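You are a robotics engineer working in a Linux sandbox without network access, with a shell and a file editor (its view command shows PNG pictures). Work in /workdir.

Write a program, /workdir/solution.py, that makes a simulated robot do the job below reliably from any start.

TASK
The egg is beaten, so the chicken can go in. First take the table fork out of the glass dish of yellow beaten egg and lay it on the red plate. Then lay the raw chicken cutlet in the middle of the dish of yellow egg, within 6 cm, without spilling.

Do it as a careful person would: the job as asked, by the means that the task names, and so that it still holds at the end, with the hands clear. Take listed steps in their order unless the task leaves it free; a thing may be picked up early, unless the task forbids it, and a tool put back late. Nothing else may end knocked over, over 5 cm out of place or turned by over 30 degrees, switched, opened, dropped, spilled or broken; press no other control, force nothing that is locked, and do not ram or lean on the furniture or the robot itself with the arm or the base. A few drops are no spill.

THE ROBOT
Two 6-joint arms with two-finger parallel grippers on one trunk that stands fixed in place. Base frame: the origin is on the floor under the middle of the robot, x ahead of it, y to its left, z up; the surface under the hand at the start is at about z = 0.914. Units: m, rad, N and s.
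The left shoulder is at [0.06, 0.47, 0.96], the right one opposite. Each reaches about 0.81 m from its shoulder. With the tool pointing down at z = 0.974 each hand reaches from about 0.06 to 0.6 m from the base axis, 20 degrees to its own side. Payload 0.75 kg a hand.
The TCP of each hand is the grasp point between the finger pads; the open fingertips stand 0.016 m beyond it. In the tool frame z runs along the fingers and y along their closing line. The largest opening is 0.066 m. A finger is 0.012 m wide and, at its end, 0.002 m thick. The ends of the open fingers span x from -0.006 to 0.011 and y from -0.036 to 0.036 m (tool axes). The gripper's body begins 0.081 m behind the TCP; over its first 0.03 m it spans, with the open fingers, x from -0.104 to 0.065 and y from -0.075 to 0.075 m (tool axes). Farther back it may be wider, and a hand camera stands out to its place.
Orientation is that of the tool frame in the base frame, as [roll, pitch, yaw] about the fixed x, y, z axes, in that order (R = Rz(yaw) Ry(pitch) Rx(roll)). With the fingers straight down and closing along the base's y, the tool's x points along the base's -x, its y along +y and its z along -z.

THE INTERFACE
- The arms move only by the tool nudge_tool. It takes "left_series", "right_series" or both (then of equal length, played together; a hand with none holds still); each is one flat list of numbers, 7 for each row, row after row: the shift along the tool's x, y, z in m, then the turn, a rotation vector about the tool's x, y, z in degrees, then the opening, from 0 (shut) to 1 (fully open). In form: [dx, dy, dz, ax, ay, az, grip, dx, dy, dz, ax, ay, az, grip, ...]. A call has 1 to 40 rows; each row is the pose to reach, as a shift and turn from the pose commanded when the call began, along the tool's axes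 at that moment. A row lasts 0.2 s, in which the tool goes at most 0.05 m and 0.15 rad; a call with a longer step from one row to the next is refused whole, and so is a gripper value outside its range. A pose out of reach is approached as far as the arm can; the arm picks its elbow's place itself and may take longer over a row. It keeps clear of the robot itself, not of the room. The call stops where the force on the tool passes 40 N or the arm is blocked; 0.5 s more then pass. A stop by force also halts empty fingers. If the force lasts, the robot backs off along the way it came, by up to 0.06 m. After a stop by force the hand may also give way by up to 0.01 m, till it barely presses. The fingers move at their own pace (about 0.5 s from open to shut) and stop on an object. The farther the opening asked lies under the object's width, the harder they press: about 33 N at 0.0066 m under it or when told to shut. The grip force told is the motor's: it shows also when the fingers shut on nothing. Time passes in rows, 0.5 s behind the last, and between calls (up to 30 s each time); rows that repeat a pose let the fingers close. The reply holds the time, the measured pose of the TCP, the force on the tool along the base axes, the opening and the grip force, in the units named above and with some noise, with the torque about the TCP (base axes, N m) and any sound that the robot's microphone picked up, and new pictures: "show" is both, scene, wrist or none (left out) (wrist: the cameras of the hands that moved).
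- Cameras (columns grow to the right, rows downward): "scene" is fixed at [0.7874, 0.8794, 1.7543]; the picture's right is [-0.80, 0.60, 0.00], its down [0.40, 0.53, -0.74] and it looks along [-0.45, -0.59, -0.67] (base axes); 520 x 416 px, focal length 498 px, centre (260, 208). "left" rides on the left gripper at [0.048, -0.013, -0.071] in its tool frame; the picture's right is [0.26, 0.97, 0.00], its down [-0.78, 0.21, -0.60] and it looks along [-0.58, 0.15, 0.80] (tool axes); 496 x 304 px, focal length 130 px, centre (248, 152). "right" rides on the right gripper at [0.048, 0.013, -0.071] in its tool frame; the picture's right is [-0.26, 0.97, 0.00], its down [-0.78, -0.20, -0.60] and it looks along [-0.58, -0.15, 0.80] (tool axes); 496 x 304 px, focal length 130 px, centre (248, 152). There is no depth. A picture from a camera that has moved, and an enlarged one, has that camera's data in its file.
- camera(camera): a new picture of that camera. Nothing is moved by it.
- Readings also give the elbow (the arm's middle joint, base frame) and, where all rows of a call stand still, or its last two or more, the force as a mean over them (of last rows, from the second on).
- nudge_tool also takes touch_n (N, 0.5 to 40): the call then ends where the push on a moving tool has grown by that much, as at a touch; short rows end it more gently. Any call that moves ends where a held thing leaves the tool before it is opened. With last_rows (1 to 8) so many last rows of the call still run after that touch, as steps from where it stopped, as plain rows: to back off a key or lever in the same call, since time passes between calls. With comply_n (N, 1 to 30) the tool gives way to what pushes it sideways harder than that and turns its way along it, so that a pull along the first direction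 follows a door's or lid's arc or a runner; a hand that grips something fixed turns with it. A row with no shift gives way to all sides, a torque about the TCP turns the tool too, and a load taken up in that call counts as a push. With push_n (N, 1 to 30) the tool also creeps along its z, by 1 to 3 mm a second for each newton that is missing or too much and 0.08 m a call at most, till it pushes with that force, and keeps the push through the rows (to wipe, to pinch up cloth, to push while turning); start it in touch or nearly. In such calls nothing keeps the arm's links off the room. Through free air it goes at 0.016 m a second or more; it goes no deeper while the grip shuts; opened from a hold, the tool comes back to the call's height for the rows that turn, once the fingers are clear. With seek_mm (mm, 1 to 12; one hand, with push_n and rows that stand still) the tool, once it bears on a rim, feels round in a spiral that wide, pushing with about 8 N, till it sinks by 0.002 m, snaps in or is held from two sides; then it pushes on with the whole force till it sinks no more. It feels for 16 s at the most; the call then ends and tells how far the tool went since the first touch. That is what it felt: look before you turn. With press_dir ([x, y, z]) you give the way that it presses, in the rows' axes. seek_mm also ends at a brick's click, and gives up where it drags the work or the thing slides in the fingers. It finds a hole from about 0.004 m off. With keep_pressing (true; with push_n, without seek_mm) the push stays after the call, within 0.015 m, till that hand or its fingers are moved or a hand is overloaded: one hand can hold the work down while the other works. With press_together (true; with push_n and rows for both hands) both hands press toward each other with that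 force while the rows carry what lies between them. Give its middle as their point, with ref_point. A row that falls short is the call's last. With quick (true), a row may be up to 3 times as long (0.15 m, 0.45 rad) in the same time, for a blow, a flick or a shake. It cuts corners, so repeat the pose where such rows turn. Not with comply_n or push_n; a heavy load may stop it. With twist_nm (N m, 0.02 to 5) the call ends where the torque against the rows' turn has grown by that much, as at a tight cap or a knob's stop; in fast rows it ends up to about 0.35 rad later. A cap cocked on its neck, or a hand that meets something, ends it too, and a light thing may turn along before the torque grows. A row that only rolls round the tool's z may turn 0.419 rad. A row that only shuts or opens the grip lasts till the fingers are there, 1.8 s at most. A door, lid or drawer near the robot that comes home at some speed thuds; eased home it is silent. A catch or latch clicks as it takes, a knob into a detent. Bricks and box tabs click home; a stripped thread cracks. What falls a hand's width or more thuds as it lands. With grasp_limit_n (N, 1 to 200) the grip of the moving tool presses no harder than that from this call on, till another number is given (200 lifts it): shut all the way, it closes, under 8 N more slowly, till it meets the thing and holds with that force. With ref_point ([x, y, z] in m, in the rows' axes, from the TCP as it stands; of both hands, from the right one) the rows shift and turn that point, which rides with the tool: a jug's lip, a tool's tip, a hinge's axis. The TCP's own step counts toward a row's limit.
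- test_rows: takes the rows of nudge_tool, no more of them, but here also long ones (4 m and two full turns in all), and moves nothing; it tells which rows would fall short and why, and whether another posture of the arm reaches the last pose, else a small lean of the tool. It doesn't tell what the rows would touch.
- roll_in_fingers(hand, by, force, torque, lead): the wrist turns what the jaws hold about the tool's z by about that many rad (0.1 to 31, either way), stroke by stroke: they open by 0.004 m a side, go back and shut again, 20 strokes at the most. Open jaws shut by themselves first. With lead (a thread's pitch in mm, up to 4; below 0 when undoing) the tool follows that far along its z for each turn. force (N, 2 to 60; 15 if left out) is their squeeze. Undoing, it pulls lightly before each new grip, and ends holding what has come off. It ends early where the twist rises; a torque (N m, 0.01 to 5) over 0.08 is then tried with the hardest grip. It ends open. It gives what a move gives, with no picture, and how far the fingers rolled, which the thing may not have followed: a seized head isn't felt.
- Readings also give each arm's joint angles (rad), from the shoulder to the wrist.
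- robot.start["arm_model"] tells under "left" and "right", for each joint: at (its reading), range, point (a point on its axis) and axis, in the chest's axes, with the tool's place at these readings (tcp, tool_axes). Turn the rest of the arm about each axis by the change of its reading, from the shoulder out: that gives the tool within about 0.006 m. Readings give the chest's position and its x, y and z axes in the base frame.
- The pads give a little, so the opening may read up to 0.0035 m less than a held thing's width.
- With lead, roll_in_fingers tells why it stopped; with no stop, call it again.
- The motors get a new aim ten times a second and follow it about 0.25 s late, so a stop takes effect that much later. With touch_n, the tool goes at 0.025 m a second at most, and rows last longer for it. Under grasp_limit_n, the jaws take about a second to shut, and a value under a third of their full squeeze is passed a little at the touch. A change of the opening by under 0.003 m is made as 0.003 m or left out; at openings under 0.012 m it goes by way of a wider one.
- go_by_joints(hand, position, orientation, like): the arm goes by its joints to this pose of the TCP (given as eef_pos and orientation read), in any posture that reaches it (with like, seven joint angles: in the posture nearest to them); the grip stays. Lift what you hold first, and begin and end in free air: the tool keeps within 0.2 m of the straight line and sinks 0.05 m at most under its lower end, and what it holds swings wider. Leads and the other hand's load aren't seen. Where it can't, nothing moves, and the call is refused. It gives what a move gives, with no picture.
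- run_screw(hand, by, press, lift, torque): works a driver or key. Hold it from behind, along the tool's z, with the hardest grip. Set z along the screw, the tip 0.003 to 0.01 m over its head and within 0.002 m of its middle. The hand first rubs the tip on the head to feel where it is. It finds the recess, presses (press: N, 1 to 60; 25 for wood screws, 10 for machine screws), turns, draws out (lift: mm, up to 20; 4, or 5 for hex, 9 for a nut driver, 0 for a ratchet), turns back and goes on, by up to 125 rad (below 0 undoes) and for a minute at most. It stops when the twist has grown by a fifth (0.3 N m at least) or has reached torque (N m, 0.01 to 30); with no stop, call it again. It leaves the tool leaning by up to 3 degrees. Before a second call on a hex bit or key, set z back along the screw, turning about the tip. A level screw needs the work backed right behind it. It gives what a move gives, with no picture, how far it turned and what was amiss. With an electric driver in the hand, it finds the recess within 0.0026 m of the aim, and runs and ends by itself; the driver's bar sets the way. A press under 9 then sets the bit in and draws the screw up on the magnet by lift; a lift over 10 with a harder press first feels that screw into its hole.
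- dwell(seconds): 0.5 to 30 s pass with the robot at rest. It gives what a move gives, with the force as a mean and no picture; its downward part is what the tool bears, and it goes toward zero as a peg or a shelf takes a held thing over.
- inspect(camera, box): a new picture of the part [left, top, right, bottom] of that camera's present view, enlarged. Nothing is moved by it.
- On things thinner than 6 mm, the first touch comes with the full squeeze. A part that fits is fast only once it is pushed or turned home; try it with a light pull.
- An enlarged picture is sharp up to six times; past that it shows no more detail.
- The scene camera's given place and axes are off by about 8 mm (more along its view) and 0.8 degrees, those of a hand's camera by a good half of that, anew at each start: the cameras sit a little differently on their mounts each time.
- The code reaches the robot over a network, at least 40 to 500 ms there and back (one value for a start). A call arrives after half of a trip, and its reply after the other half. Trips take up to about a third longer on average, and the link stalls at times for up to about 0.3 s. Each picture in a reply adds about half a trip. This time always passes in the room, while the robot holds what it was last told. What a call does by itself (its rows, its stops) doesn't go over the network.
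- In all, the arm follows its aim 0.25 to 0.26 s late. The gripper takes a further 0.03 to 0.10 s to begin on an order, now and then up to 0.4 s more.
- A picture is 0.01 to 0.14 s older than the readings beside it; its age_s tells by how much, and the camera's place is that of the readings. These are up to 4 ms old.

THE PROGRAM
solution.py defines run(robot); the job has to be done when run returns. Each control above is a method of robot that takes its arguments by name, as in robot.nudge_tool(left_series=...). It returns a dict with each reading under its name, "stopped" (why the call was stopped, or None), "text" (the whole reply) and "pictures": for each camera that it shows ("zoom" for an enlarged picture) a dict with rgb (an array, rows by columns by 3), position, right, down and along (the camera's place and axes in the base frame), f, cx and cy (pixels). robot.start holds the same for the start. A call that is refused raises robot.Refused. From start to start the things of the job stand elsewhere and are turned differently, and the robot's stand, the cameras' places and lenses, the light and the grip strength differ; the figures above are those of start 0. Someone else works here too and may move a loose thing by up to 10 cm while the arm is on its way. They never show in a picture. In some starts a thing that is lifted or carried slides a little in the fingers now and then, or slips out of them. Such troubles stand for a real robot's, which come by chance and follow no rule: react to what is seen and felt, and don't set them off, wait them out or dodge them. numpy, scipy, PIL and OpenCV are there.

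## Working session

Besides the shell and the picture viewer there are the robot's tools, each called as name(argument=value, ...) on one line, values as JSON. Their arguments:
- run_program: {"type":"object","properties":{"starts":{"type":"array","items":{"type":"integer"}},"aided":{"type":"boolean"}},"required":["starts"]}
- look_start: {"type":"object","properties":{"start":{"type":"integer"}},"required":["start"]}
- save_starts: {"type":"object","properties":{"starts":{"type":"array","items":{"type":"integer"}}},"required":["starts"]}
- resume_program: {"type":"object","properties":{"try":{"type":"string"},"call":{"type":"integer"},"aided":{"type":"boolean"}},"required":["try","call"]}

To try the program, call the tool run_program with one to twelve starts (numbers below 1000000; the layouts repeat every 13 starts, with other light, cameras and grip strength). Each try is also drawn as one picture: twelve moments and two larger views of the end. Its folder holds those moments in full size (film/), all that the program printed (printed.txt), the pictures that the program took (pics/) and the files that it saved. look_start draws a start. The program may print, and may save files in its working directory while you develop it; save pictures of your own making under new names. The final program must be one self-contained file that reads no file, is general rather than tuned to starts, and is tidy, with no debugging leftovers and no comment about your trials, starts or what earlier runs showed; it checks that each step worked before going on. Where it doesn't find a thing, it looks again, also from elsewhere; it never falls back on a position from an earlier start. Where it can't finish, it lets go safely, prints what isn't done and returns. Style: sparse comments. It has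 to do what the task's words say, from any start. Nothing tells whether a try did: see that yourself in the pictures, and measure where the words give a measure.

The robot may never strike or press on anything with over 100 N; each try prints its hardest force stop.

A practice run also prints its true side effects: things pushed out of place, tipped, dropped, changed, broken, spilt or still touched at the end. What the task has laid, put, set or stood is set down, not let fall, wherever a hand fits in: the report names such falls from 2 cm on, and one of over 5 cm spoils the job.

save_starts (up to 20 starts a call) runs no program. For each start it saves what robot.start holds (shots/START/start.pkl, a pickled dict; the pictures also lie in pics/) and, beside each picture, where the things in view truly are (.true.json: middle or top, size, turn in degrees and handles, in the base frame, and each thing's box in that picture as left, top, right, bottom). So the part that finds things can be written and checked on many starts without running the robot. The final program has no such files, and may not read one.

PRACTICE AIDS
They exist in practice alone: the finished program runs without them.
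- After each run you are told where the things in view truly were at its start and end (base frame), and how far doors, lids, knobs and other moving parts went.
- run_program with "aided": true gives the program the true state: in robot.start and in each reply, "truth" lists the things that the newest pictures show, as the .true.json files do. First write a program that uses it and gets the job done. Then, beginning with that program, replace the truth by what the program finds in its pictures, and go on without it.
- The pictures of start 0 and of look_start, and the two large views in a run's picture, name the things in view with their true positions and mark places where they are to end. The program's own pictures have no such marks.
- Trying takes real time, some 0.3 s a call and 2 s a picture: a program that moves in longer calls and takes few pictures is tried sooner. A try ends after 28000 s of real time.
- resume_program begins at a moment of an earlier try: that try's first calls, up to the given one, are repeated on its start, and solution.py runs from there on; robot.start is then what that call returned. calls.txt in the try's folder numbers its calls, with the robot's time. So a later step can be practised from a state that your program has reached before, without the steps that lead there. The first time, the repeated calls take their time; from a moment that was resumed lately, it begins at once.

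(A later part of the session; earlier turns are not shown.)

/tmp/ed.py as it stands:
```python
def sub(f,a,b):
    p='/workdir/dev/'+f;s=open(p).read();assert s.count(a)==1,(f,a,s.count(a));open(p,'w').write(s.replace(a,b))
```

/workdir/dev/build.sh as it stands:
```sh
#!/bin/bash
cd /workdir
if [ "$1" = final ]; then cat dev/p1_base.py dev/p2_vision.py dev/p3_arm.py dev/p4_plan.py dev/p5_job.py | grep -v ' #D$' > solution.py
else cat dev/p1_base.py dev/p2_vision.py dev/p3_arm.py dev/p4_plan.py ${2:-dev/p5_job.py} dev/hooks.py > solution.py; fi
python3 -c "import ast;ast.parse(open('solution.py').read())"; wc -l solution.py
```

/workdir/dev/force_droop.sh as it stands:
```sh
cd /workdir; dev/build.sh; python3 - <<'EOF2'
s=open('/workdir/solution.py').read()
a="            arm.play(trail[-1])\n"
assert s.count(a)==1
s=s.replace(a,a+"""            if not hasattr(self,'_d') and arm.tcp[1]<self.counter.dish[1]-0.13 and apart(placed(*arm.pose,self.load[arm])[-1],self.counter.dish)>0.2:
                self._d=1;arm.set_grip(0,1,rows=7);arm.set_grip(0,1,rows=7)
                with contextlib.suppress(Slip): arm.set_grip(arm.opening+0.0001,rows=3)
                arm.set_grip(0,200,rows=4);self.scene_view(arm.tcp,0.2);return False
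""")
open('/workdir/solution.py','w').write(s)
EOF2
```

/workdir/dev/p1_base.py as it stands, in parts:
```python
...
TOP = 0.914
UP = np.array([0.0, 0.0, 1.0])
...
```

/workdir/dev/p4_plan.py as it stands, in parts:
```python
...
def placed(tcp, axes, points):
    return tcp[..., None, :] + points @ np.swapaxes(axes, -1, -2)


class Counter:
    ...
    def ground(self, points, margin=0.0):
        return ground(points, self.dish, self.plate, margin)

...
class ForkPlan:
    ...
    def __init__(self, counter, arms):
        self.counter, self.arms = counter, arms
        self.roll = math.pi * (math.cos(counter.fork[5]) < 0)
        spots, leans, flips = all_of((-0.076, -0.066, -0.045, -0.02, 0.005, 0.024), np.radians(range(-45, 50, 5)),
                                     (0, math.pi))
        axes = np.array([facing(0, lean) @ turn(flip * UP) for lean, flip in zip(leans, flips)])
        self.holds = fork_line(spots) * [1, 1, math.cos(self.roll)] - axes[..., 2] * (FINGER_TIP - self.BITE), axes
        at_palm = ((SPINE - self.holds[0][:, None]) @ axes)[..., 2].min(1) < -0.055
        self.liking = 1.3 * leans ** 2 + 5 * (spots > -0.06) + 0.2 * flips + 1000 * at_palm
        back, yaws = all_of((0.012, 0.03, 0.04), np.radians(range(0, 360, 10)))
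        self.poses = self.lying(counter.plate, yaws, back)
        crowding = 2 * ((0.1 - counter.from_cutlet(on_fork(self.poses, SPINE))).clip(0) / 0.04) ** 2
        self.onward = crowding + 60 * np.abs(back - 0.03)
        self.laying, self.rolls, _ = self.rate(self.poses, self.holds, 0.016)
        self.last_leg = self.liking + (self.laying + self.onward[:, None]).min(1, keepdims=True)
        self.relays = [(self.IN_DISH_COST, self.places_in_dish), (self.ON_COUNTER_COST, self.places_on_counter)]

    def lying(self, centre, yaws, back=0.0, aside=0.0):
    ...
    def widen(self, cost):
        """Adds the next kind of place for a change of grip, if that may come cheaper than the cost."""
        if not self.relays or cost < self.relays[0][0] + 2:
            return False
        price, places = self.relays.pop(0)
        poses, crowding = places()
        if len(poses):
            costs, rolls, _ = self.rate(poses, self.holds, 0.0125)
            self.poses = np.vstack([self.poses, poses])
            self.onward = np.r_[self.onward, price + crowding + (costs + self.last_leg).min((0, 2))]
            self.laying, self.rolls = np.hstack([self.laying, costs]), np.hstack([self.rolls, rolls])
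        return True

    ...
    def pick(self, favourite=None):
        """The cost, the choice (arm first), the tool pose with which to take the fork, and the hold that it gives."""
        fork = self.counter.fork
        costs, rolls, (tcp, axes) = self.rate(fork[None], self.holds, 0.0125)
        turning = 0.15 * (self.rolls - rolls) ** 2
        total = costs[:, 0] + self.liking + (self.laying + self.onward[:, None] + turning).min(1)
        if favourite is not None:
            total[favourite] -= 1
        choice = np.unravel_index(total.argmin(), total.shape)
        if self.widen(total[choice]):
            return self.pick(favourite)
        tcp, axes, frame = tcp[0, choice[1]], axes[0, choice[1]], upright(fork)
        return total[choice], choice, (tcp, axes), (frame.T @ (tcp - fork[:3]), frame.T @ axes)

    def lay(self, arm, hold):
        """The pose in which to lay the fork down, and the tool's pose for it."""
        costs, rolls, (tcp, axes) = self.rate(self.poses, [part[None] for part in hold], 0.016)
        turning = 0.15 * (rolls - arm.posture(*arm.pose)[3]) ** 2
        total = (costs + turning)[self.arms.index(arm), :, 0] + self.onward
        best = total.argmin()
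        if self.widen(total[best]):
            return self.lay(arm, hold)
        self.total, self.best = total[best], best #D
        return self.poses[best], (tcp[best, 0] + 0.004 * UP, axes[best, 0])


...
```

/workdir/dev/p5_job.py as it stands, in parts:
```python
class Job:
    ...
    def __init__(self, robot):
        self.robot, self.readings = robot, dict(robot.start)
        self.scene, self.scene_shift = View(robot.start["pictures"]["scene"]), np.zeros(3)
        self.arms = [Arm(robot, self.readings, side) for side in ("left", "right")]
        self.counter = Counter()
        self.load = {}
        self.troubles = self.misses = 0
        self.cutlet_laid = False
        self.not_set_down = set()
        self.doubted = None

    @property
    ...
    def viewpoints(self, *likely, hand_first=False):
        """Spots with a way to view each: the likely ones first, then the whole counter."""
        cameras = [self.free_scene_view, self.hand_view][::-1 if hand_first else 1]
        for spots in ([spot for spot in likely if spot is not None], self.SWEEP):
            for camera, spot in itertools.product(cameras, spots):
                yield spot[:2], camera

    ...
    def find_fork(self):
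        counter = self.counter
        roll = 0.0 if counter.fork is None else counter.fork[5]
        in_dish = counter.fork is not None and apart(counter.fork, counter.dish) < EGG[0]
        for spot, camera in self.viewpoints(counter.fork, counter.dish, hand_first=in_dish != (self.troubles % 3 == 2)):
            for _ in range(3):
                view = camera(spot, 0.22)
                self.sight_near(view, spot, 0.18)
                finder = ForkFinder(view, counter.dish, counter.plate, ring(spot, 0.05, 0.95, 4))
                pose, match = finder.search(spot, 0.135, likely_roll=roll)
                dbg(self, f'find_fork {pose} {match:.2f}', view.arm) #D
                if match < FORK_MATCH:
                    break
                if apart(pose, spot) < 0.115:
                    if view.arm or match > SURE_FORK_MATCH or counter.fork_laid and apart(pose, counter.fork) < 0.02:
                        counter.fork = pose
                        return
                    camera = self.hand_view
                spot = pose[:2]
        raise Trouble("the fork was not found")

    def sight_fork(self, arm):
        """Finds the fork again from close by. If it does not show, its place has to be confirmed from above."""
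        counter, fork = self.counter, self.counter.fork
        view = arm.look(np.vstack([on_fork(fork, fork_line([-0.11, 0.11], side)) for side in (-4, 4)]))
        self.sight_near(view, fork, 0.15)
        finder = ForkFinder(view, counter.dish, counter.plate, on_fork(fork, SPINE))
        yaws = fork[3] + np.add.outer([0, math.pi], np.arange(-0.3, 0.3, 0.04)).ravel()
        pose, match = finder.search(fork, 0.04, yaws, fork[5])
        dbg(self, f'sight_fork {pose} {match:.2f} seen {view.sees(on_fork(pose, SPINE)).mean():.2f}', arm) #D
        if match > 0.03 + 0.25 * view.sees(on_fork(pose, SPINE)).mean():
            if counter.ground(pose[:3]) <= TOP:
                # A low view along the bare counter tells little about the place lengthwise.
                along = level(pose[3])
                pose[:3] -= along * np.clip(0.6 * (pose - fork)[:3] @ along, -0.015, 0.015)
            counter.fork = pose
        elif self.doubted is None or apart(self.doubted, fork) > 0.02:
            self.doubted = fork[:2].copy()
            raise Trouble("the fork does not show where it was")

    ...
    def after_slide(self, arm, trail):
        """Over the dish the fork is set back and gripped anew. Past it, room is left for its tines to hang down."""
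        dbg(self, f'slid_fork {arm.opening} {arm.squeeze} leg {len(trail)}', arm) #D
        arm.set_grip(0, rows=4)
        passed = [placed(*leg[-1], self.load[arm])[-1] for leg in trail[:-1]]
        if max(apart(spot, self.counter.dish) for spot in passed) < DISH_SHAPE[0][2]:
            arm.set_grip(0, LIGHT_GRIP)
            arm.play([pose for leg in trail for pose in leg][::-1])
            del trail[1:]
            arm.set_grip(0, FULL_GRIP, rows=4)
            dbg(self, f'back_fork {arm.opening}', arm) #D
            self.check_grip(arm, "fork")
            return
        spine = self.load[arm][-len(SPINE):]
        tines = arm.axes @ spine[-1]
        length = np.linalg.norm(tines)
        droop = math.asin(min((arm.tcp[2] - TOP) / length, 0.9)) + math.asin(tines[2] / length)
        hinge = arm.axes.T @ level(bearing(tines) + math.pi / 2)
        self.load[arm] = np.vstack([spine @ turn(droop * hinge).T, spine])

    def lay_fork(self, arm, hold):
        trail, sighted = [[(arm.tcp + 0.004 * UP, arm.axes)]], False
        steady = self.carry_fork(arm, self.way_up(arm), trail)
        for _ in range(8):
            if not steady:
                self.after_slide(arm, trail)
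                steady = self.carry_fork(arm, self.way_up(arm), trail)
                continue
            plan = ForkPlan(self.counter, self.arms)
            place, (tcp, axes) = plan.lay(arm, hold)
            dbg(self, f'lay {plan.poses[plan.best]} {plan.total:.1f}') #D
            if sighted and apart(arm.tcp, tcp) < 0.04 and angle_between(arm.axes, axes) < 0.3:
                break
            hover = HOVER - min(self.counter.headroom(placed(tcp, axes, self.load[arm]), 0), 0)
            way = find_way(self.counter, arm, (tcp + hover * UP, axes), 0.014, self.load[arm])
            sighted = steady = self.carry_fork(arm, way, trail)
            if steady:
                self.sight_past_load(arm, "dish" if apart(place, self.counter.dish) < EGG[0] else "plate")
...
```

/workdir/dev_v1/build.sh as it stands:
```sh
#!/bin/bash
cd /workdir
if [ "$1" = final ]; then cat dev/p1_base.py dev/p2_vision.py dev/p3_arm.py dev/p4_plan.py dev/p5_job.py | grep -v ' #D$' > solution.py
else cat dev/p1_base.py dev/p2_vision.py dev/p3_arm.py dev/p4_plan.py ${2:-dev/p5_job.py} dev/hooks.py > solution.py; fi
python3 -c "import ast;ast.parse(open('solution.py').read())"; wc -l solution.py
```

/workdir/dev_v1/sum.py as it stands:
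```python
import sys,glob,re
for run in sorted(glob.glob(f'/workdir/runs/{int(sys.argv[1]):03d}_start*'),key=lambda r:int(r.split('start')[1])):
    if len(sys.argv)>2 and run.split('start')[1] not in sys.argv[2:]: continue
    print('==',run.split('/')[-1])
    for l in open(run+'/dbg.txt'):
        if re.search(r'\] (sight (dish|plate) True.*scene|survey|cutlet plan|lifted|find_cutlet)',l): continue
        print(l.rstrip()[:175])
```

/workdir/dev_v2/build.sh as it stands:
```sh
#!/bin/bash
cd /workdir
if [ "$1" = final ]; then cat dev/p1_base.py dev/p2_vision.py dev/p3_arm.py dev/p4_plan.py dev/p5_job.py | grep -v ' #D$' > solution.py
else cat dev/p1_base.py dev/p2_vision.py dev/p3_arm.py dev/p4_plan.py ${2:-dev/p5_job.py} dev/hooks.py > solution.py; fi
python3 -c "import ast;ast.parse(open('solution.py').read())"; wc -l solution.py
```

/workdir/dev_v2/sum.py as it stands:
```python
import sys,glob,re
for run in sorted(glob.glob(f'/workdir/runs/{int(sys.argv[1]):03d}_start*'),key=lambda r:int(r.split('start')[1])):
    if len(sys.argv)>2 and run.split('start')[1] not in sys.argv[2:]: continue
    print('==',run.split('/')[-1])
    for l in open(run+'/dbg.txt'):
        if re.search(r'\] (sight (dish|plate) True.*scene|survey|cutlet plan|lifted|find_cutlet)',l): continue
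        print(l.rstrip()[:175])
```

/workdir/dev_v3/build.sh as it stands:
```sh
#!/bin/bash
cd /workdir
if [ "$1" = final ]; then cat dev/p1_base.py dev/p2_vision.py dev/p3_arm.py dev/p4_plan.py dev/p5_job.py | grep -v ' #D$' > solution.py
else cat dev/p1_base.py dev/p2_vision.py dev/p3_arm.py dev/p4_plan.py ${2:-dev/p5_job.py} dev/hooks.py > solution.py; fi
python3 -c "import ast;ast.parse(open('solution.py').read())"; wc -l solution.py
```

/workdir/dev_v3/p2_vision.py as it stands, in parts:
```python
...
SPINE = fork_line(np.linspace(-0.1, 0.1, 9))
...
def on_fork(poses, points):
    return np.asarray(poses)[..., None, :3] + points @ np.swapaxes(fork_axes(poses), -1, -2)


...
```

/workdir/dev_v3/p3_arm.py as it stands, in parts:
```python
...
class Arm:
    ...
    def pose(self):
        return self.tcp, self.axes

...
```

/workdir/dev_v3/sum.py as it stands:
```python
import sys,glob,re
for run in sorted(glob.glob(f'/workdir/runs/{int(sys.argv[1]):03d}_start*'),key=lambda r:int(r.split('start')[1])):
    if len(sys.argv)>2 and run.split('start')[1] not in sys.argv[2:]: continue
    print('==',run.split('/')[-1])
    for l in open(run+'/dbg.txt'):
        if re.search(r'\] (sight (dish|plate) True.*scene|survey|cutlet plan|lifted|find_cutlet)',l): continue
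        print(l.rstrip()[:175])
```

```bash
cd /workdir && cp -r dev dev_v4 && export OMP_NUM_THREADS=1 OPENBLAS_NUM_THREADS=1 && python3 - <<'EOF'
exec(open('/tmp/ed.py').read())
# 1: remember where the fork slid
sub('p5_job.py',"        self.doubted = None\n","        self.doubted = self.slid_at = None\n")
sub('p5_job.py',"""        for spot, camera in self.viewpoints(counter.fork, counter.dish, hand_first=in_dish != (self.troubles % 3 == 2)):
""","""        hand_first = in_dish != (self.troubles % 3 == 2)
        for spot, camera in self.viewpoints(counter.fork, self.slid_at, counter.dish, hand_first=hand_first):
""")
sub('p5_job.py',"""        spine = self.load[arm][-len(SPINE):]
""","""        spine = self.load[arm][-len(SPINE):]
        self.slid_at = placed(*arm.pose, spine).mean(0)
""")
# 4: hysteresis
sub('p4_plan.py',"""    def lay(self, arm, hold):
        \"\"\"The pose in which to lay the fork down, and the tool's pose for it.\"\"\"
""","""    def lay(self, arm, hold, favourite=None):
        \"\"\"The pose in which to lay the fork down, and the tool's pose for it.\"\"\"
""")
sub('p4_plan.py',"""        best = total.argmin()
        if self.widen(total[best]):
            return self.lay(arm, hold)
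""","""        if favourite is not None:
            total -= np.linalg.norm(on_fork(self.poses, SPINE) - on_fork(favourite, SPINE), axis=-1).max(1) < 0.03
        best = total.argmin()
        if self.widen(total[best]):
            return self.lay(arm, hold, favourite)
""")
sub('p5_job.py',"""        trail, sighted = [[(arm.tcp + 0.004 * UP, arm.axes)]], False
""","""        trail, sighted, place = [[(arm.tcp + 0.004 * UP, arm.axes)]], False, None
""")
sub('p5_job.py',"plan.lay(arm, hold)","plan.lay(arm, hold, place)")
# 2: on the bare counter, upright grips near the middle
sub('p4_plan.py',"""        self.liking = 1.3 * leans ** 2 + 5 * (spots > -0.06) + 0.2 * flips + 1000 * at_palm
""","""        # Out of a dish the fork is taken by its dry end; flat on the counter only its arch can be gripped well.
        self.in_dish = 1.3 * leans ** 2 + 5 * (spots > -0.06) + 0.2 * flips + 1000 * at_palm
        self.on_counter = 4 * leans ** 2 + 3 * (spots < -0.03) + 0.2 * flips + 1000 * at_palm
""")
sub('p4_plan.py',"""        self.last_leg = self.liking + (self.laying + self.onward[:, None]).min(1, keepdims=True)
        self.relays = [(self.IN_DISH_COST, self.places_in_dish), (self.ON_COUNTER_COST, self.places_on_counter)]
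""","""        self.last_leg = (self.laying + self.onward[:, None]).min(1, keepdims=True)
        self.relays = [(self.IN_DISH_COST, self.places_in_dish), (self.ON_COUNTER_COST, self.places_on_counter)]

    def liking(self, poses):
        \"\"\"What each hold costs in itself, for a fork that lies so.\"\"\"
        return np.where(self.counter.ground(poses[:, None, :3]) > TOP, self.in_dish, self.on_counter)
""")
sub('p4_plan.py',"""            self.onward = np.r_[self.onward, price + crowding + (costs + self.last_leg).min((0, 2))]
""","""            onward = price + crowding + (costs + self.liking(poses) + self.last_leg).min((0, 2))
            self.onward = np.r_[self.onward, onward]
""")
sub('p4_plan.py',"costs[:, 0] + self.liking + ","costs[:, 0] + self.liking(fork[None]) + ")
# 3: no end-for-end flips from a low view on the counter
sub('p5_job.py',"""        yaws = fork[3] + np.add.outer([0, math.pi], np.arange(-0.3, 0.3, 0.04)).ravel()
""","""        # A low view along the bare counter tells little about the fork's ends.
        flat = counter.ground(fork[:3]) <= TOP
        yaws = fork[3] + np.add.outer([0] if flat else [0, math.pi], np.arange(-0.3, 0.3, 0.04)).ravel()
""")
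sub('p5_job.py',"""            if counter.ground(pose[:3]) <= TOP:
                # A low view along the bare counter tells little about the place lengthwise.
""","""            if flat:
""")
EOF
cat dev/lib.py; python3 /tmp/t.py
```

```text
import sys;sys.path.insert(0,'/workdir/dev')
from u import *
import glob,time
_VERBOSE=False
for f in ('p1_base','p2_vision','p3_arm','p4_plan'): exec(compile(open(f'/workdir/dev/{f}.py').read(),f,'exec'))
def truth(s):
    T={}
    for f in glob.glob(f'/workdir/shots/{s}/pics/*.true.json'):
        t=json.load(open(f));t=t if isinstance(t,list) else t['things']
        for o in t:T[o['name']]=o
    return T
0  | l 7.2 s -0.075 z -1 b -15 f0 st 0.2 roll 2.6 -> [0.41 0.34] yaw 210 off 0.512 lean 33 st 0.0 cut 0.34 0.2s | l 2.5 s -0.079 z -2 b 45 f0 st 0.3 roll 2.5 -> [ 0.48 -0.14] yaw 290 off 0.030 lean 43 st 0.6 cut 0.09 0.1s
1  | l 0.4 s -0.077 z -1 b 20 f0 st 0.0 roll 1.6 -> [0.49 0.03] yaw 290 off 0.030 lean 18 st 0.1 cut 0.14 0.1s
2  | l 2.5 s -0.077 z -1 b 15 f1 st 0.0 roll 0.0 -> [0.49 0.  ] yaw 280 off 0.030 lean 13 st 0.9 cut 0.12 0.1s
3  | l 6.1 s -0.067 z -1 b 15 f0 st 0.0 roll 0.7 -> [ 0.49 -0.02] yaw 310 off 0.040 lean 11 st 6.9 cut 0.08 0.1s
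4  | l 1.7 s -0.079 z -2 b 45 f0 st 0.0 roll -1.1 -> [ 0.51 -0.13] yaw 310 off 0.030 lean 43 st 0.6 cut 0.10 0.1s
5  | l 7.2 s -0.075 z -1 b -15 f0 st 0.2 roll 2.6 -> [0.37 0.33] yaw 310 off 0.433 lean 33 st 0.0 cut 0.26 0.2s | l 1.2 s -0.079 z -2 b 45 f0 st 0.0 roll 1.0 -> [ 0.52 -0.04] yaw 280 off 0.030 lean 43 st 0.3 cut 0.10 0.1s
6  | l 1.3 s -0.079 z -2 b 40 f0 st 0.2 roll 0.2 -> [ 0.47 -0.07] yaw 280 off 0.030 lean 38 st 0.2 cut 0.10 0.1s
7  | l 0.9 s -0.077 z -1 b 20 f0 st 0.0 roll -1.6 -> [0.52 0.02] yaw 310 off 0.030 lean 18 st 0.3 cut 0.11 0.1s
9  | l 2.7 s -0.079 z -2 b 45 f0 st 0.0 roll -2.1 -> [ 0.49 -0.14] yaw 290 off 0.030 lean 43 st 0.7 cut 0.09 0.1s
10  | l 6.5 s -0.075 z -1 b -15 f0 st 0.0 roll 1.9 -> [0.36 0.35] yaw 310 off 0.469 lean 33 st 0.0 cut 0.28 0.2s | l 1.2 s -0.079 z -2 b 40 f0 st 0.0 roll 1.0 -> [ 0.54 -0.05] yaw 300 off 0.030 lean 38 st 0.3 cut 0.09 0.1s
11  | l 7.4 s -0.075 z -1 b -15 f0 st 0.1 roll 2.2 -> [0.33 0.25] yaw 310 off 0.444 lean 33 st 0.0 cut 0.23 0.2s | l 1.6 s -0.079 z -2 b 45 f0 st 0.1 roll 0.4 -> [ 0.49 -0.13] yaw 290 off 0.030 lean 43 st 0.7 cut 0.10 0.1s
12  | l 1.6 s -0.077 z -1 b 20 f0 st 0.0 roll 1.9 -> [ 0.5  -0.04] yaw 300 off 0.030 lean 18 st 0.9 cut 0.09 0.1s
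```

```bash
cd /workdir && bash dev/force_droop.sh
```

```text
1376 solution.py
```

run_program(starts=[144,147,150,152,161,163], aided=true)

```text
start 144: the program ran to its end; ended at 160 s after 100 calls; force stops 0; side effects: none; picture: runs/033_start144/film.png
truly, at the start (base frame, m): table fork middle [0.412, 0.394, 0.963], turned -92.0 degrees; red side plate middle [0.499, 0.004, 0.928], turned -2.0 degrees; chicken cutlet middle [0.357, 0.0, 0.921]; egg pie dish middle [0.366, 0.312, 0.94], turned -58.0 degrees; nozzle cap middle [0.336, 0.602, 1.096], turned -80.0 degrees; oil squeeze bottle middle [0.336, 0.602, 1.0], turned -80.0 degrees; nozzle cap middle [0.395, 0.61, 1.041], turned -80.0 degrees; vinegar squeeze bottle middle [0.395, 0.61, 0.972], turned -80.0 degrees; cayenne jar lid middle [0.559, 0.566, 1.014], turned -38.0 degrees; cayenne pepper jar middle [0.559, 0.566, 0.966], turned -38.0 degrees; olive oil bottle middle [0.354, 0.676, 1.015], turned -90.0 degrees
truly, at the end (base frame, m): table fork middle [0.477, 0.029, 0.947], turned -50.0 degrees; red side plate middle [0.499, 0.004, 0.928], turned -2.0 degrees; chicken cutlet middle [0.37, 0.303, 0.926]; egg pie dish middle [0.366, 0.312, 0.94], turned -59.0 degrees; nozzle cap middle [0.336, 0.602, 1.096], turned -80.0 degrees; oil squeeze bottle middle [0.336, 0.602, 1.0], turned -80.0 degrees; nozzle cap middle [0.395, 0.61, 1.041], turned -80.0 degrees; olive oil bottle middle [0.354, 0.676, 1.015], turned -90.0 degrees; vinegar squeeze bottle middle [0.395, 0.61, 0.972], turned -80.0 degrees; cayenne jar lid middle [0.559, 0.566, 1.014], turned -38.0 degrees; cayenne pepper jar middle [0.559, 0.566, 0.966], turned -38.0 degrees
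Looking again: the fork is not between the fingers

start 147: the program ran to its end; ended at 228 s after 114 calls; force stops 0; side effects: none; picture: runs/033_start147/film.png
truly, at the start (base frame, m): table fork middle [0.303, 0.27, 0.963], turned -10.0 degrees; red side plate middle [0.53, -0.151, 0.928], turned 95.0 degrees; chicken cutlet middle [0.357, 0.0, 0.921]; egg pie dish middle [0.378, 0.213, 0.94], turned 23.0 degrees; oil squeeze bottle middle [0.336, 0.602, 1.0], turned -80.0 degrees; nozzle cap middle [0.395, 0.61, 1.041], turned -80.0 degrees
truly, at the end (base frame, m): table fork middle [0.41, 0.043, 0.922], turned -17.0 degrees; red side plate middle [0.53, -0.151, 0.928], turned 95.0 degrees; chicken cutlet middle [0.357, 0.0, 0.921]; egg pie dish middle [0.378, 0.213, 0.94], turned 23.0 degrees; oil squeeze bottle middle [0.336, 0.602, 1.0], turned -80.0 degrees; nozzle cap middle [0.395, 0.61, 1.041], turned -80.0 degrees; olive oil bottle middle [0.354, 0.676, 1.015], turned -90.0 degrees; vinegar squeeze bottle middle [0.395, 0.61, 0.972], turned -80.0 degrees; cayenne jar lid middle [0.56, 0.566, 1.014], turned -38.0 degrees; cayenne pepper jar middle [0.56, 0.566, 0.966], turned -38.0 degrees
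truly, parts that move: utensil unit top drawer slides from 0 (shut) to 460 (open) mm: 0 at the start, 0 to 0 on the way, 0 at the end
Looking again: the fork is not between the fingers
Looking again: no hand can take the fork and reach the plate
Looking again: no hand can take the fork and reach the plate
Looking again: no hand can take the fork and reach the plate
Looking again: no hand can take the fork and reach the plate
Looking again: the fork does not show where it was
Looking again: no hand can take the fork and reach the plate
Looking again: no hand can take the fork and reach the plate
Looking again: the fork's place stays unsure
Looking again: no hand can take the fork and reach the plate
Looking again: no hand can take the fork and reach the plate
Looking again: the fork's place stays unsure
Looking again: no hand can take the fork and reach the plate
Looking again: no hand can take the fork and reach the plate
Not done: the fork is not known to lie on the red plate.
Not done: the cutlet is not known to lie in the middle of the egg.

start 150: the program ran to its end; ended at 245 s after 139 calls; force stops 0; side effects: none; picture: runs/033_start150/film.png
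truly, at the start (base frame, m): table fork middle [0.354, 0.284, 0.963], turned 49.0 degrees; red side plate middle [0.539, -0.006, 0.928], turned 97.0 degrees; chicken cutlet middle [0.357, 0.05, 0.921]; egg pie dish middle [0.442, 0.319, 0.94], turned 83.0 degrees
truly, at the end (base frame, m): table fork middle [0.499, 0.074, 0.935], turned -33.0 degrees; red side plate middle [0.523, 0.055, 0.928], turned 111.0 degrees; chicken cutlet middle [0.447, 0.323, 0.926]; egg pie dish middle [0.444, 0.328, 0.94], turned 80.0 degrees; nozzle cap middle [0.336, 0.652, 1.096], turned -80.0 degrees; oil squeeze bottle middle [0.336, 0.652, 1.0], turned -80.0 degrees; nozzle cap middle [0.395, 0.66, 1.041], turned -80.0 degrees; lid middle [0.354, 0.726, 1.109], turned -90.0 degrees; vinegar squeeze bottle middle [0.395, 0.66, 0.972], turned -80.0 degrees; olive oil bottle middle [0.354, 0.726, 1.015], turned -90.0 degrees; cayenne jar lid middle [0.559, 0.616, 1.014], turned -38.0 degrees; cayenne pepper jar middle [0.559, 0.616, 0.966], turned -38.0 degrees
truly, parts that move: utensil unit top drawer slides from 0 (shut) to 460 (open) mm: 0 at the start, 0 to 0 on the way, 0 at the end
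Looking again: the fork is not between the fingers
Looking again: the fork does not show where it was
Looking again: no hand can take the fork and reach the plate
Looking again: the fork is not between the fingers

start 152: the program ran to its end; ended at 219 s after 111 calls; force stops 0; side effects: none; picture: runs/033_start152/film.png
truly, at the start (base frame, m): table fork middle [0.304, 0.172, 0.963], turned 48.0 degrees; red side plate middle [0.496, -0.171, 0.928], turned 93.0 degrees; chicken cutlet middle [0.357, -0.05, 0.921]; egg pie dish middle [0.392, 0.206, 0.94], turned 82.0 degrees; nozzle cap middle [0.336, 0.552, 1.096], turned -80.0 degrees; oil squeeze bottle middle [0.336, 0.552, 1.0], turned -80.0 degrees
truly, at the end (base frame, m): table fork middle [0.455, -0.168, 0.946], turned -3.0 degrees; red side plate middle [0.496, -0.171, 0.928], turned 92.0 degrees; chicken cutlet middle [0.395, 0.204, 0.926]; egg pie dish middle [0.392, 0.206, 0.94], turned 82.0 degrees; nozzle cap middle [0.336, 0.552, 1.096], turned -80.0 degrees; oil squeeze bottle middle [0.336, 0.552, 1.0], turned -80.0 degrees; olive oil bottle middle [0.354, 0.626, 1.015], turned -90.0 degrees; vinegar squeeze bottle middle [0.395, 0.56, 0.972], turned -80.0 degrees; cayenne jar lid middle [0.559, 0.516, 1.014], turned -38.0 degrees; cayenne pepper jar middle [0.559, 0.516, 0.966], turned -38.0 degrees
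truly, parts that move: utensil unit top drawer slides from 0 (shut) to 460 (open) mm: 0 at the start, 0 to 0 on the way, 0 at the end
Looking again: the fork is not between the fingers

start 161: the program ran to its end; ended at 478 s after 265 calls; force stops 0; side effects: none; picture: runs/033_start161/film.png
truly, at the start (base frame, m): table fork middle [0.524, 0.251, 0.963], turned 175.0 degrees; red side plate middle [0.523, -0.074, 0.928], turned -127.0 degrees; chicken cutlet middle [0.407, 0.0, 0.921]; egg pie dish middle [0.444, 0.301, 0.94], turned -151.0 degrees; nozzle cap middle [0.386, 0.602, 1.096], turned -80.0 degrees; oil squeeze bottle middle [0.386, 0.602, 1.0], turned -80.0 degrees; nozzle cap middle [0.445, 0.61, 1.041], turned -80.0 degrees
truly, at the end (base frame, m): table fork middle [0.493, 0.058, 0.932], turned -75.0 degrees; red side plate middle [0.523, -0.074, 0.928], turned -127.0 degrees; chicken cutlet middle [0.407, 0.0, 0.921]; egg pie dish middle [0.444, 0.3, 0.94], turned -150.0 degrees; nozzle cap middle [0.386, 0.602, 1.096], turned -80.0 degrees; oil squeeze bottle middle [0.386, 0.602, 1.0], turned -80.0 degrees; lid middle [0.404, 0.676, 1.109], turned -90.0 degrees; nozzle cap middle [0.445, 0.61, 1.041], turned -80.0 degrees; olive oil bottle middle [0.404, 0.676, 1.015], turned -90.0 degrees; vinegar squeeze bottle middle [0.445, 0.61, 0.972], turned -80.0 degrees; cayenne jar lid middle [0.609, 0.566, 1.014], turned -38.0 degrees
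truly, parts that move: utensil unit top drawer slides from 0 (shut) to 460 (open) mm: 0 at the start, 0 to 0 on the way, 0 at the end
Looking again: the fork is not between the fingers
Looking again: the fork is not between the fingers
Looking again: the fork is not between the fingers
Looking again: the fork is not between the fingers
Looking again: the fork is not between the fingers
Looking again: the fork is not between the fingers
Looking again: the fork is not between the fingers
Looking again: the fork is not between the fingers
Looking again: the fork is not between the fingers
Looking again: the fork is not between the fingers
Looking again: the fork is not between the fingers
Looking again: the fork is not between the fingers
Looking again: the fork is not between the fingers
Not done: the fork is not known to lie on the red plate.
Not done: the cutlet is not known to lie in the middle of the egg.

start 163: the program ran to its end; ended at 172 s after 103 calls; force stops 0; side effects: none; picture: runs/033_start163/film.png
truly, at the start (base frame, m): table fork middle [0.354, 0.284, 0.963], turned 49.0 degrees; red side plate middle [0.539, -0.006, 0.928], turned 97.0 degrees; chicken cutlet middle [0.357, 0.05, 0.921]; egg pie dish middle [0.442, 0.319, 0.94], turned 83.0 degrees; nozzle cap middle [0.336, 0.652, 1.096], turned -80.0 degrees; oil squeeze bottle middle [0.336, 0.652, 1.0], turned -80.0 degrees; nozzle cap middle [0.395, 0.66, 1.041], turned -80.0 degrees; vinegar squeeze bottle middle [0.395, 0.66, 0.972], turned -80.0 degrees; cayenne jar lid middle [0.559, 0.616, 1.014], turned -38.0 degrees
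truly, at the end (base frame, m): table fork middle [0.52, 0.02, 0.948], turned -52.0 degrees; red side plate middle [0.539, -0.006, 0.928], turned 97.0 degrees; chicken cutlet middle [0.449, 0.312, 0.926]; egg pie dish middle [0.442, 0.319, 0.94], turned 83.0 degrees; nozzle cap middle [0.336, 0.652, 1.096], turned -80.0 degrees; oil squeeze bottle middle [0.336, 0.652, 1.0], turned -80.0 degrees; nozzle cap middle [0.395, 0.66, 1.041], turned -80.0 degrees; lid middle [0.354, 0.726, 1.109], turned -90.0 degrees; vinegar squeeze bottle middle [0.395, 0.66, 0.972], turned -80.0 degrees; olive oil bottle middle [0.354, 0.726, 1.015], turned -90.0 degrees; cayenne jar lid middle [0.559, 0.616, 1.014], turned -38.0 degrees; cayenne pepper jar middle [0.559, 0.616, 0.966], turned -38.0 degrees
Looking again: the fork is not between the fingers
```

```bash
cd /workdir && python3 dev/sum.py 33 161 | head -90; python3 dev/sum.py 33 147 | head -50; cat dev/m.py
```

```text
== 033_start161
[6 13s] sight dish True dish_err [ 3. -3.] left tilt [0.6 1.6] mm 0.90
[9 16s] find_fork [0.5288 0.2473 0.962  3.0679 0.3557 0.1524] 0.51 | fork [0.524, 0.251, 0.963] 3.054 21
[9 16s] plan 0 7.1 hold [-0.075   0.     -0.0007] beta -15 flip 0
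[11 27s] sight dish False dish_err [ 3. -3.] left tilt [0.6 1.6] mm 0.90
[11 27s] sight_fork [0.5208 0.2443 0.9627 3.0868 0.3543 0.1512] 0.84 seen 1.00 | fork [0.524, 0.251, 0.963] 3.054 21
[11 27s] plan 0 6.0 hold [-0.075   0.     -0.0007] beta -15 flip 0
[14 31s] at grasp [0.5913 0.2405 0.988 ] [0.5907 0.2389 0.984 ] | fork [0.524, 0.251, 0.963] 3.054 21 F [1.8, -0.6, 5.6]
[15 32s] shut 0.0121 | fork [0.523, 0.251, 0.963] 3.037 21
[18 36s] lay [0.3703 0.3278 0.9583 5.4105 0.3165 0.    ] 6.8
[32 59s] sight dish False dish_err [ 3. -3.] left tilt [0.6 1.6] mm 0.90
[33 59s] lay [0.3704 0.3279 0.9583 5.4105 0.3165 0.    ] 5.1
[37 65s] at lay [0.3245 0.3827 0.9849] [0.3242 0.3821 0.9834] 0.0125 | fork [0.366, 0.329, 0.966] -0.908 24 F [3.2, -3.1, 4.8]
[45 72s] sight dish True dish_err [-1.  0.] left tilt [0.1 2.9] mm 0.90
[45 72s] find_fork [0.3822 0.3182 0.9538 5.3915 0.3035 0.0855] 0.56 | fork [0.381, 0.319, 0.955] -0.925 16
[45 72s] plan 0 2.2 hold [-0.0807  0.      0.0043] beta 45 flip 0
[47 77s] sight dish True dish_err [-1.  9.] left tilt [1.3 2.2] mm 0.90
[47 77s] sight_fork [ 0.3815  0.3243  0.9554  5.3888  0.3    -0.1837] 1.07 seen 1.00 | fork [0.381, 0.319, 0.955] -0.925 16
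[47 77s] plan 0 0.8 hold [-0.0803  0.      0.0029] beta 45 flip 0
[50 82s] at grasp [0.334  0.3835 0.982 ] [0.3366 0.3845 0.9829] | fork [0.381, 0.319, 0.955] -0.925 16 F [-0.9, 3.2, 17.2]
[51 84s] shut 0.0144 | fork [0.384, 0.317, 0.955] -0.960 16
[54 88s] lay [ 0.5261 -0.041   0.9479  4.8869  0.0404  0.    ] 0.3
[69 110s] slid_fork 0.0 25.4 leg 14 | fork [0.493, 0.058, 0.932] -1.309 7
[72 114s] lay [ 0.5261 -0.041   0.9479  4.8869  0.0404  0.    ] -0.7
[77 119s] sight plate True plate_err [4. 2.] left tilt [2.4 0.2] mm 0.90
[77 119s] lay [ 0.5222 -0.0428  0.9479  4.8869  0.0404  0.    ] -0.7
[80 126s] TROUBLE the fork is not between the fingers
[87 136s] find_fork [ 0.5008  0.0629  0.9368  4.8719  0.0161 -0.0224] 0.38 | fork [0.493, 0.058, 0.932] -1.309 7
[87 136s] plan 0 7.5 hold [-0.0473 -0.     -0.0008] beta 35 flip 1
[89 145s] sight plate False plate_err [7. 1.] left tilt [2.4 0.2] mm 0.90
[89 145s] sight_fork [ 0.4971  0.0701  0.9547  4.9662  0.1965 -0.0645] 0.49 seen 1.00 | fork [0.493, 0.058, 0.932] -1.309 7
[89 145s] plan 0 4.3 hold [-0.0228 -0.     -0.0007] beta 45 flip 1
[92 149s] at grasp [0.4926 0.0873 0.9584] [0.4913 0.0871 0.9531] | fork [0.493, 0.058, 0.932] -1.309 7 F [2.3, -1.6, 5.4]
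[93 150s] shut 0.0 | fork [0.493, 0.058, 0.932] -1.309 7
[93 150s] TROUBLE the fork is not between the fingers
[101 165s] sight plate True plate_err [8. 4.] left tilt [1.8 1.3] mm 0.90
[101 165s] find_fork [0.4865 0.0678 0.9543 5.1395 0.1999 0.0552] 0.33 | fork [0.493, 0.058, 0.932] -1.309 7
[101 165s] plan 0 4.1 hold [-0.0226 -0.     -0.0005] beta 40 flip 0
[103 170s] sight plate True plate_err [6. 1.] left tilt [2.1 1.2] mm 0.90
[103 170s] sight_fork [0.4855 0.067  0.9557 5.0944 0.1756 0.0797] 0.48 seen 0.89 | fork [0.493, 0.058, 0.932] -1.309 7
[103 170s] plan 0 3.4 hold [-0.0226 -0.     -0.0005] beta 40 flip 0
[106 175s] at grasp [0.4771 0.0879 0.9591] [0.4756 0.0865 0.9498] | fork [0.493, 0.058, 0.932] -1.309 7 F [0.9, -1.1, 5.6]
[107 176s] shut 0.0 | fork [0.493, 0.058, 0.932] -1.309 7
[107 176s] TROUBLE the fork is not between the fingers
[114 186s] find_fork [ 0.4988  0.0617  0.9355  4.9111 -0.0162 -0.028 ] 0.32 | fork [0.493, 0.058, 0.932] -1.309 7
[116 193s] sight plate True plate_err [8. 3.] left tilt [1.7 1.5] mm 0.90
[116 193s] find_fork [0.4855 0.0665 0.955  5.1361 0.1941 0.0815] 0.41 | fork [0.493, 0.058, 0.932] -1.309 7
[116 193s] plan 0 4.2 hold [-0.0226  0.     -0.0005] beta 40 flip 0
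[118 198s] sight plate True plate_err [6. 1.] left tilt [2.1 1.2] mm 0.90
[118 198s] sight_fork [0.486  0.0661 0.955  5.1025 0.1914 0.0987] 0.49 seen 1.00 | fork [0.493, 0.058, 0.932] -1.309 7
[118 198s] plan 0 3.4 hold [-0.0226 -0.     -0.0005] beta 40 flip 0
[123 204s] at grasp [0.4774 0.087  0.9588] [0.4775 0.0876 0.9551] | fork [0.493, 0.058, 0.932] -1.309 7 F [1.1, -2.5, 5.7]
[124 206s] shut 0.0 | fork [0.493, 0.058, 0.932] -1.309 7
[124 206s] TROUBLE the fork is not between the fingers
[131 216s] find_fork [ 0.4985  0.0642  0.9325  4.9343 -0.1023  0.0142] 0.27 | fork [0.493, 0.058, 0.932] -1.309 7
[133 222s] sight plate True plate_err [7. 3.] left tilt [1.8 1.5] mm 0.90
[133 222s] find_fork [0.4862 0.0646 0.9548 5.1357 0.2007 0.0573] 0.42 | fork [0.493, 0.058, 0.932] -1.309 7
[133 222s] plan 0 4.2 hold [-0.0226 -0.     -0.0005] beta 40 flip 0
[135 227s] sight plate True plate_err [6. 1.] left tilt [2.1 1.1] mm 0.90
[135 227s] sight_fork [0.4858 0.0658 0.9551 5.1006 0.1906 0.1085] 0.49 seen 0.89 | fork [0.493, 0.058, 0.932] -1.309 7
[135 227s] plan 0 3.4 hold [-0.0226  0.     -0.0005] beta 40 flip 0
[139 232s] at grasp [0.4777 0.0857 0.9588] [0.4774 0.0861 0.954 ] | fork [0.493, 0.058, 0.932] -1.309 7 F [2.0, -3.0, 5.2]
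[140 234s] shut 0.0 | fork [0.493, 0.058, 0.932] -1.309 7
[140 234s] TROUBLE the fork is not between the fingers
[148 248s] sight plate True plate_err [7. 3.] left tilt [1.8 1.4] mm 0.90
[148 248s] find_fork [0.485  0.0668 0.9547 5.1378 0.1977 0.0538] 0.34 | fork [0.493, 0.058, 0.932] -1.309 7
[148 248s] plan 0 4.2 hold [-0.0226 -0.     -0.0005] beta 40 flip 0
[150 253s] sight plate True plate_err [6. 1.] left tilt [2.1 1.1] mm 0.90
[150 253s] sight_fork [0.4862 0.0657 0.9544 5.102  0.1889 0.0855] 0.50 seen 1.00 | fork [0.493, 0.058, 0.932] -1.309 7
[150 253s] plan 0 3.4 hold [-0.0226  0.     -0.0005] beta 40 flip 0
[153 258s] at grasp [0.4774 0.0871 0.9582] [0.4761 0.0851 0.9495] | fork [0.493, 0.058, 0.932] -1.309 7 F [1.1, -1.8, 4.8]
[154 260s] shut 0.0 | fork [0.493, 0.058, 0.932] -1.309 7
[154 260s] TROUBLE the fork is not between the fingers
[161 269s] find_fork [ 0.4984  0.0643  0.9326  4.9348 -0.1013  0.0122] 0.27 | fork [0.493, 0.058, 0.932] -1.309 7
[163 276s] sight plate True plate_err [8. 3.] left tilt [1.7 1.5] mm 0.90
[163 276s] find_fork [0.4861 0.0648 0.9556 5.1324 0.1965 0.0721] 0.42 | fork [0.493, 0.058, 0.932] -1.309 7
[163 276s] plan 0 4.2 hold [-0.0226 -0.     -0.0005] beta 40 flip 0
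[165 281s] sight plate True plate_err [6. 1.] left tilt [2.1 1.2] mm 0.90
[165 281s] sight_fork [0.4873 0.0646 0.9545 5.0935 0.1912 0.082 ] 0.52 seen 1.00 | fork [0.493, 0.058, 0.932] -1.309 7
[165 281s] plan 0 3.4 hold [-0.0226  0.     -0.0005] beta 40 flip 0
[168 286s] at grasp [0.4789 0.0856 0.9583] [0.4787 0.0854 0.9553] | fork [0.493, 0.058, 0.932] -1.309 7 F [2.3, -1.0, 5.9]
[169 287s] shut 0.0 | fork [0.493, 0.058, 0.932] -1.309 7
[169 287s] TROUBLE the fork is not between the fingers
[176 297s] find_fork [ 0.5022  0.0666  0.941   4.8532  0.0434 -0.0601] 0.39 | fork [0.493, 0.058, 0.932] -1.309 7
[176 297s] plan 0 7.3 hold [-0.0476  0.     -0.001 ] beta 40 flip 1
[178 305s] sight plate True plate_err [9. 7.] left tilt [1.2 1.5] mm 0.90
[178 305s] sight_fork [ 0.4972  0.0683  0.9539  4.9477  0.2172 -0.1122] 0.45 seen 1.00 | fork [0.493, 0.058, 0.932] -1.309 7
[178 305s] plan 0 4.1 hold [-0.0228 -0.     -0.0007] beta 45 flip 1
[181 310s] at grasp [0.4923 0.0885 0.9581] [0.4904 0.0874 0.9507] | fork [0.493, 0.058, 0.932] -1.309 7 F [2.6, -1.9, 5.8]
[182 312s] shut 0.0 | fork [0.493, 0.058, 0.932] -1.309 7
== 033_start147
[6 14s] sight dish True dish_err [8. 0.] left tilt [-1.7  0.5] mm 0.90
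[9 18s] find_fork [0.3064 0.2722 0.9626 6.1092 0.3349 0.1405] 0.51 | fork [0.303, 0.27, 0.963] -0.175 21
[9 18s] plan 0 1.8 hold [-0.0788 -0.     -0.0018] beta 45 flip 0
[11 27s] sight dish True dish_err [7. 2.] left tilt [-0.   2.7] mm 0.90
[11 27s] sight_fork [0.3073 0.2711 0.9617 6.1323 0.3641 0.0267] 0.95 seen 1.00 | fork [0.303, 0.27, 0.963] -0.175 21
[11 27s] plan 0 0.7 hold [-0.0788 -0.     -0.0018] beta 45 flip 0
[15 33s] at grasp [0.2339 0.2823 0.9881] [0.2338 0.2821 0.9842] | fork [0.303, 0.27, 0.963] -0.175 21 F [0.6, 0.4, 6.9]
[16 35s] shut 0.012 | fork [0.303, 0.27, 0.963] -0.192 21
[19 38s] lay [ 0.5211 -0.1252  0.9479  5.4105  0.0404  0.    ] 0.9
[33 58s] slid_fork 0.0 24.5 leg 13 | fork [0.41, 0.043, 0.922] -0.297 1
[37 64s] lay [ 0.5211 -0.1252  0.9479  5.4105  0.0404  0.    ] -0.2
[44 71s] sight plate True plate_err [-0. -2.] left tilt [-0.3  0.8] mm 0.90
[44 71s] lay [ 0.5103 -0.1296  0.9479  5.4105  0.0404  0.    ] -0.3
[47 77s] TROUBLE the fork is not between the fingers
[54 87s] find_fork [0.5429 0.0101 0.9222 2.883  0.0002 0.1499] 0.09 | fork [0.41, 0.043, 0.922] -0.297 1
[55 87s] find_fork [ 0.4139  0.0462  0.9217  6.0015 -0.0327 -0.0905] 0.58 | fork [0.41, 0.043, 0.922] -0.297 1
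[55 87s] plan 0 124.3 hold [0.0052 0.     0.0083] beta 0 flip 1
[55 87s] TROUBLE no hand can take the fork and reach the plate
[58 98s] sight dish True dish_err [0. 2.] left tilt [-0.6  1.2] mm 0.90
[58 98s] find_fork [ 0.4188  0.0477  0.9222  6.0447  0.     -0.0269] 0.32 | fork [0.41, 0.043, 0.922] -0.297 1
[58 98s] plan 0 103.7 hold [ 0.025  -0.      0.0088] beta -15 flip 1
[58 98s] TROUBLE no hand can take the fork and reach the plate
[61 106s] find_fork [ 0.4135  0.0463  0.9219  6.0015 -0.0316 -0.104 ] 0.55 | fork [0.41, 0.043, 0.922] -0.297 1
[61 106s] plan 0 123.9 hold [ 0.0052 -0.      0.0081] beta 0 flip 1
[61 106s] TROUBLE no hand can take the fork and reach the plate
[63 106s] find_fork [ 0.4135  0.0463  0.9219  6.0004 -0.0337 -0.0907] 0.57 | fork [0.41, 0.043, 0.922] -0.297 1
[63 106s] plan 0 123.6 hold [ 0.0052 -0.      0.0081] beta 0 flip 1
[63 106s] TROUBLE no hand can take the fork and reach the plate
[66 118s] sight dish True dish_err [0. 2.] left tilt [-0.6  1.3] mm 0.90
[66 118s] find_fork [0.4187 0.0471 0.9218 6.0413 0.0045 0.0011] 0.33 | fork [0.41, 0.043, 0.922] -0.297 1
[66 118s] plan 0 85.8 hold [0.0247 0.     0.0092] beta -10 flip 1
[68 126s] sight_fork [ 0.4085  0.062   0.957   5.9228  0.3511 -0.1362] 0.17 seen 0.67 | fork [0.41, 0.043, 0.922] -0.297 1
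[68 126s] TROUBLE the fork does not show where it was
[72 137s] find_fork [ 0.4137  0.0464  0.9221  6.0017 -0.031  -0.1082] 0.55 | fork [0.41, 0.043, 0.922] -0.297 1
[72 137s] plan 0 124.2 hold [0.0052 0.     0.0078] beta 0 flip 1
[72 137s] TROUBLE no hand can take the fork and reach the plate
[74 137s] find_fork [ 0.4136  0.0463  0.9219  5.9994 -0.0335 -0.1052] 0.57 | fork [0.41, 0.043, 0.922] -0.297 1
[74 137s] plan 0 123.7 hold [ 0.0052 -0.      0.0081] beta 0 flip 1
[74 137s] TROUBLE no hand can take the fork and reach the plate
[77 150s] sight dish True dish_err [-0.  2.] left tilt [-0.5  1.4] mm 0.90
[77 150s] find_fork [ 0.4183  0.0476  0.9215  6.0448  0.0027 -0.0034] 0.31 | fork [0.41, 0.043, 0.922] -0.297 1
[77 150s] plan 0 84.4 hold [0.0247 0.     0.0094] beta -10 flip 1
[79 158s] sight_fork [ 0.4073  0.0595  0.9515  5.9431  0.2877 -0.1256] 0.18 seen 0.78 | fork [0.41, 0.043, 0.922] -0.297 1
[79 158s] plan 0 83.4 hold [0.0247 0.     0.0094] beta -10 flip 1
[81 161s] sight_fork [ 0.4094  0.0614  0.9555  5.9192  0.3308 -0.1407] 0.17 seen 0.78 | fork [0.41, 0.043, 0.922] -0.297 1
[81 161s] plan 0 83.4 hold [0.0247 0.     0.0094] beta -10 flip 1
[83 164s] sight_fork [ 0.4083  0.0598  0.9524  5.9365  0.3023 -0.1231] 0.16 seen 0.78 | fork [0.41, 0.043, 0.922] -0.297 1
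[83 164s] plan 0 83.4 hold [0.0247 0.     0.0094] beta -10 flip 1
[85 166s] sight_fork [ 0.4062  0.0611  0.9539  5.934   0.3174 -0.1091] 0.16 seen 0.78 | fork [0.41, 0.043, 0.922] -0.297 1
import sys;sys.path.insert(0,'/workdir/dev')
from u import *
import glob
sel=sys.argv[3:];ims=[];sc=float(sys.argv[2])
cache={}
for s in sel:
    r,st,n=s.split(':');run=f'/workdir/runs/{int(r):03d}_start{st}'
    if run not in cache: cache={run:pickle.load(open(run+'/log.pkl','rb'))}
    for k,name,a,d in cache[run]:
        if k==int(n):
            for c,p in (d.get('pictures') or {}).items():
                im=cv2.resize(p['rgb'],None,fx=sc,fy=sc,interpolation=cv2.INTER_AREA);cv2.putText(im,s,(3,14),0,.5,(0,255,0),1);ims.append(im)
print([i.shape for i in ims])
cv2.imwrite('/workdir/view/a.png',grid(ims,int(sys.argv[1])))Exception ignored on flushing sys.stdout:
BrokenPipeError: [Errno 32] Broken pipe
```

```bash
cd /workdir && python3 dev/m.py 3 1 33:161:87 33:161:101 33:161:103 33:161:106 33:147:58 33:147:68
```

```text
[(416, 520, 3), (304, 496, 3), (304, 496, 3), (304, 496, 3), (304, 496, 3), (304, 496, 3)]
```

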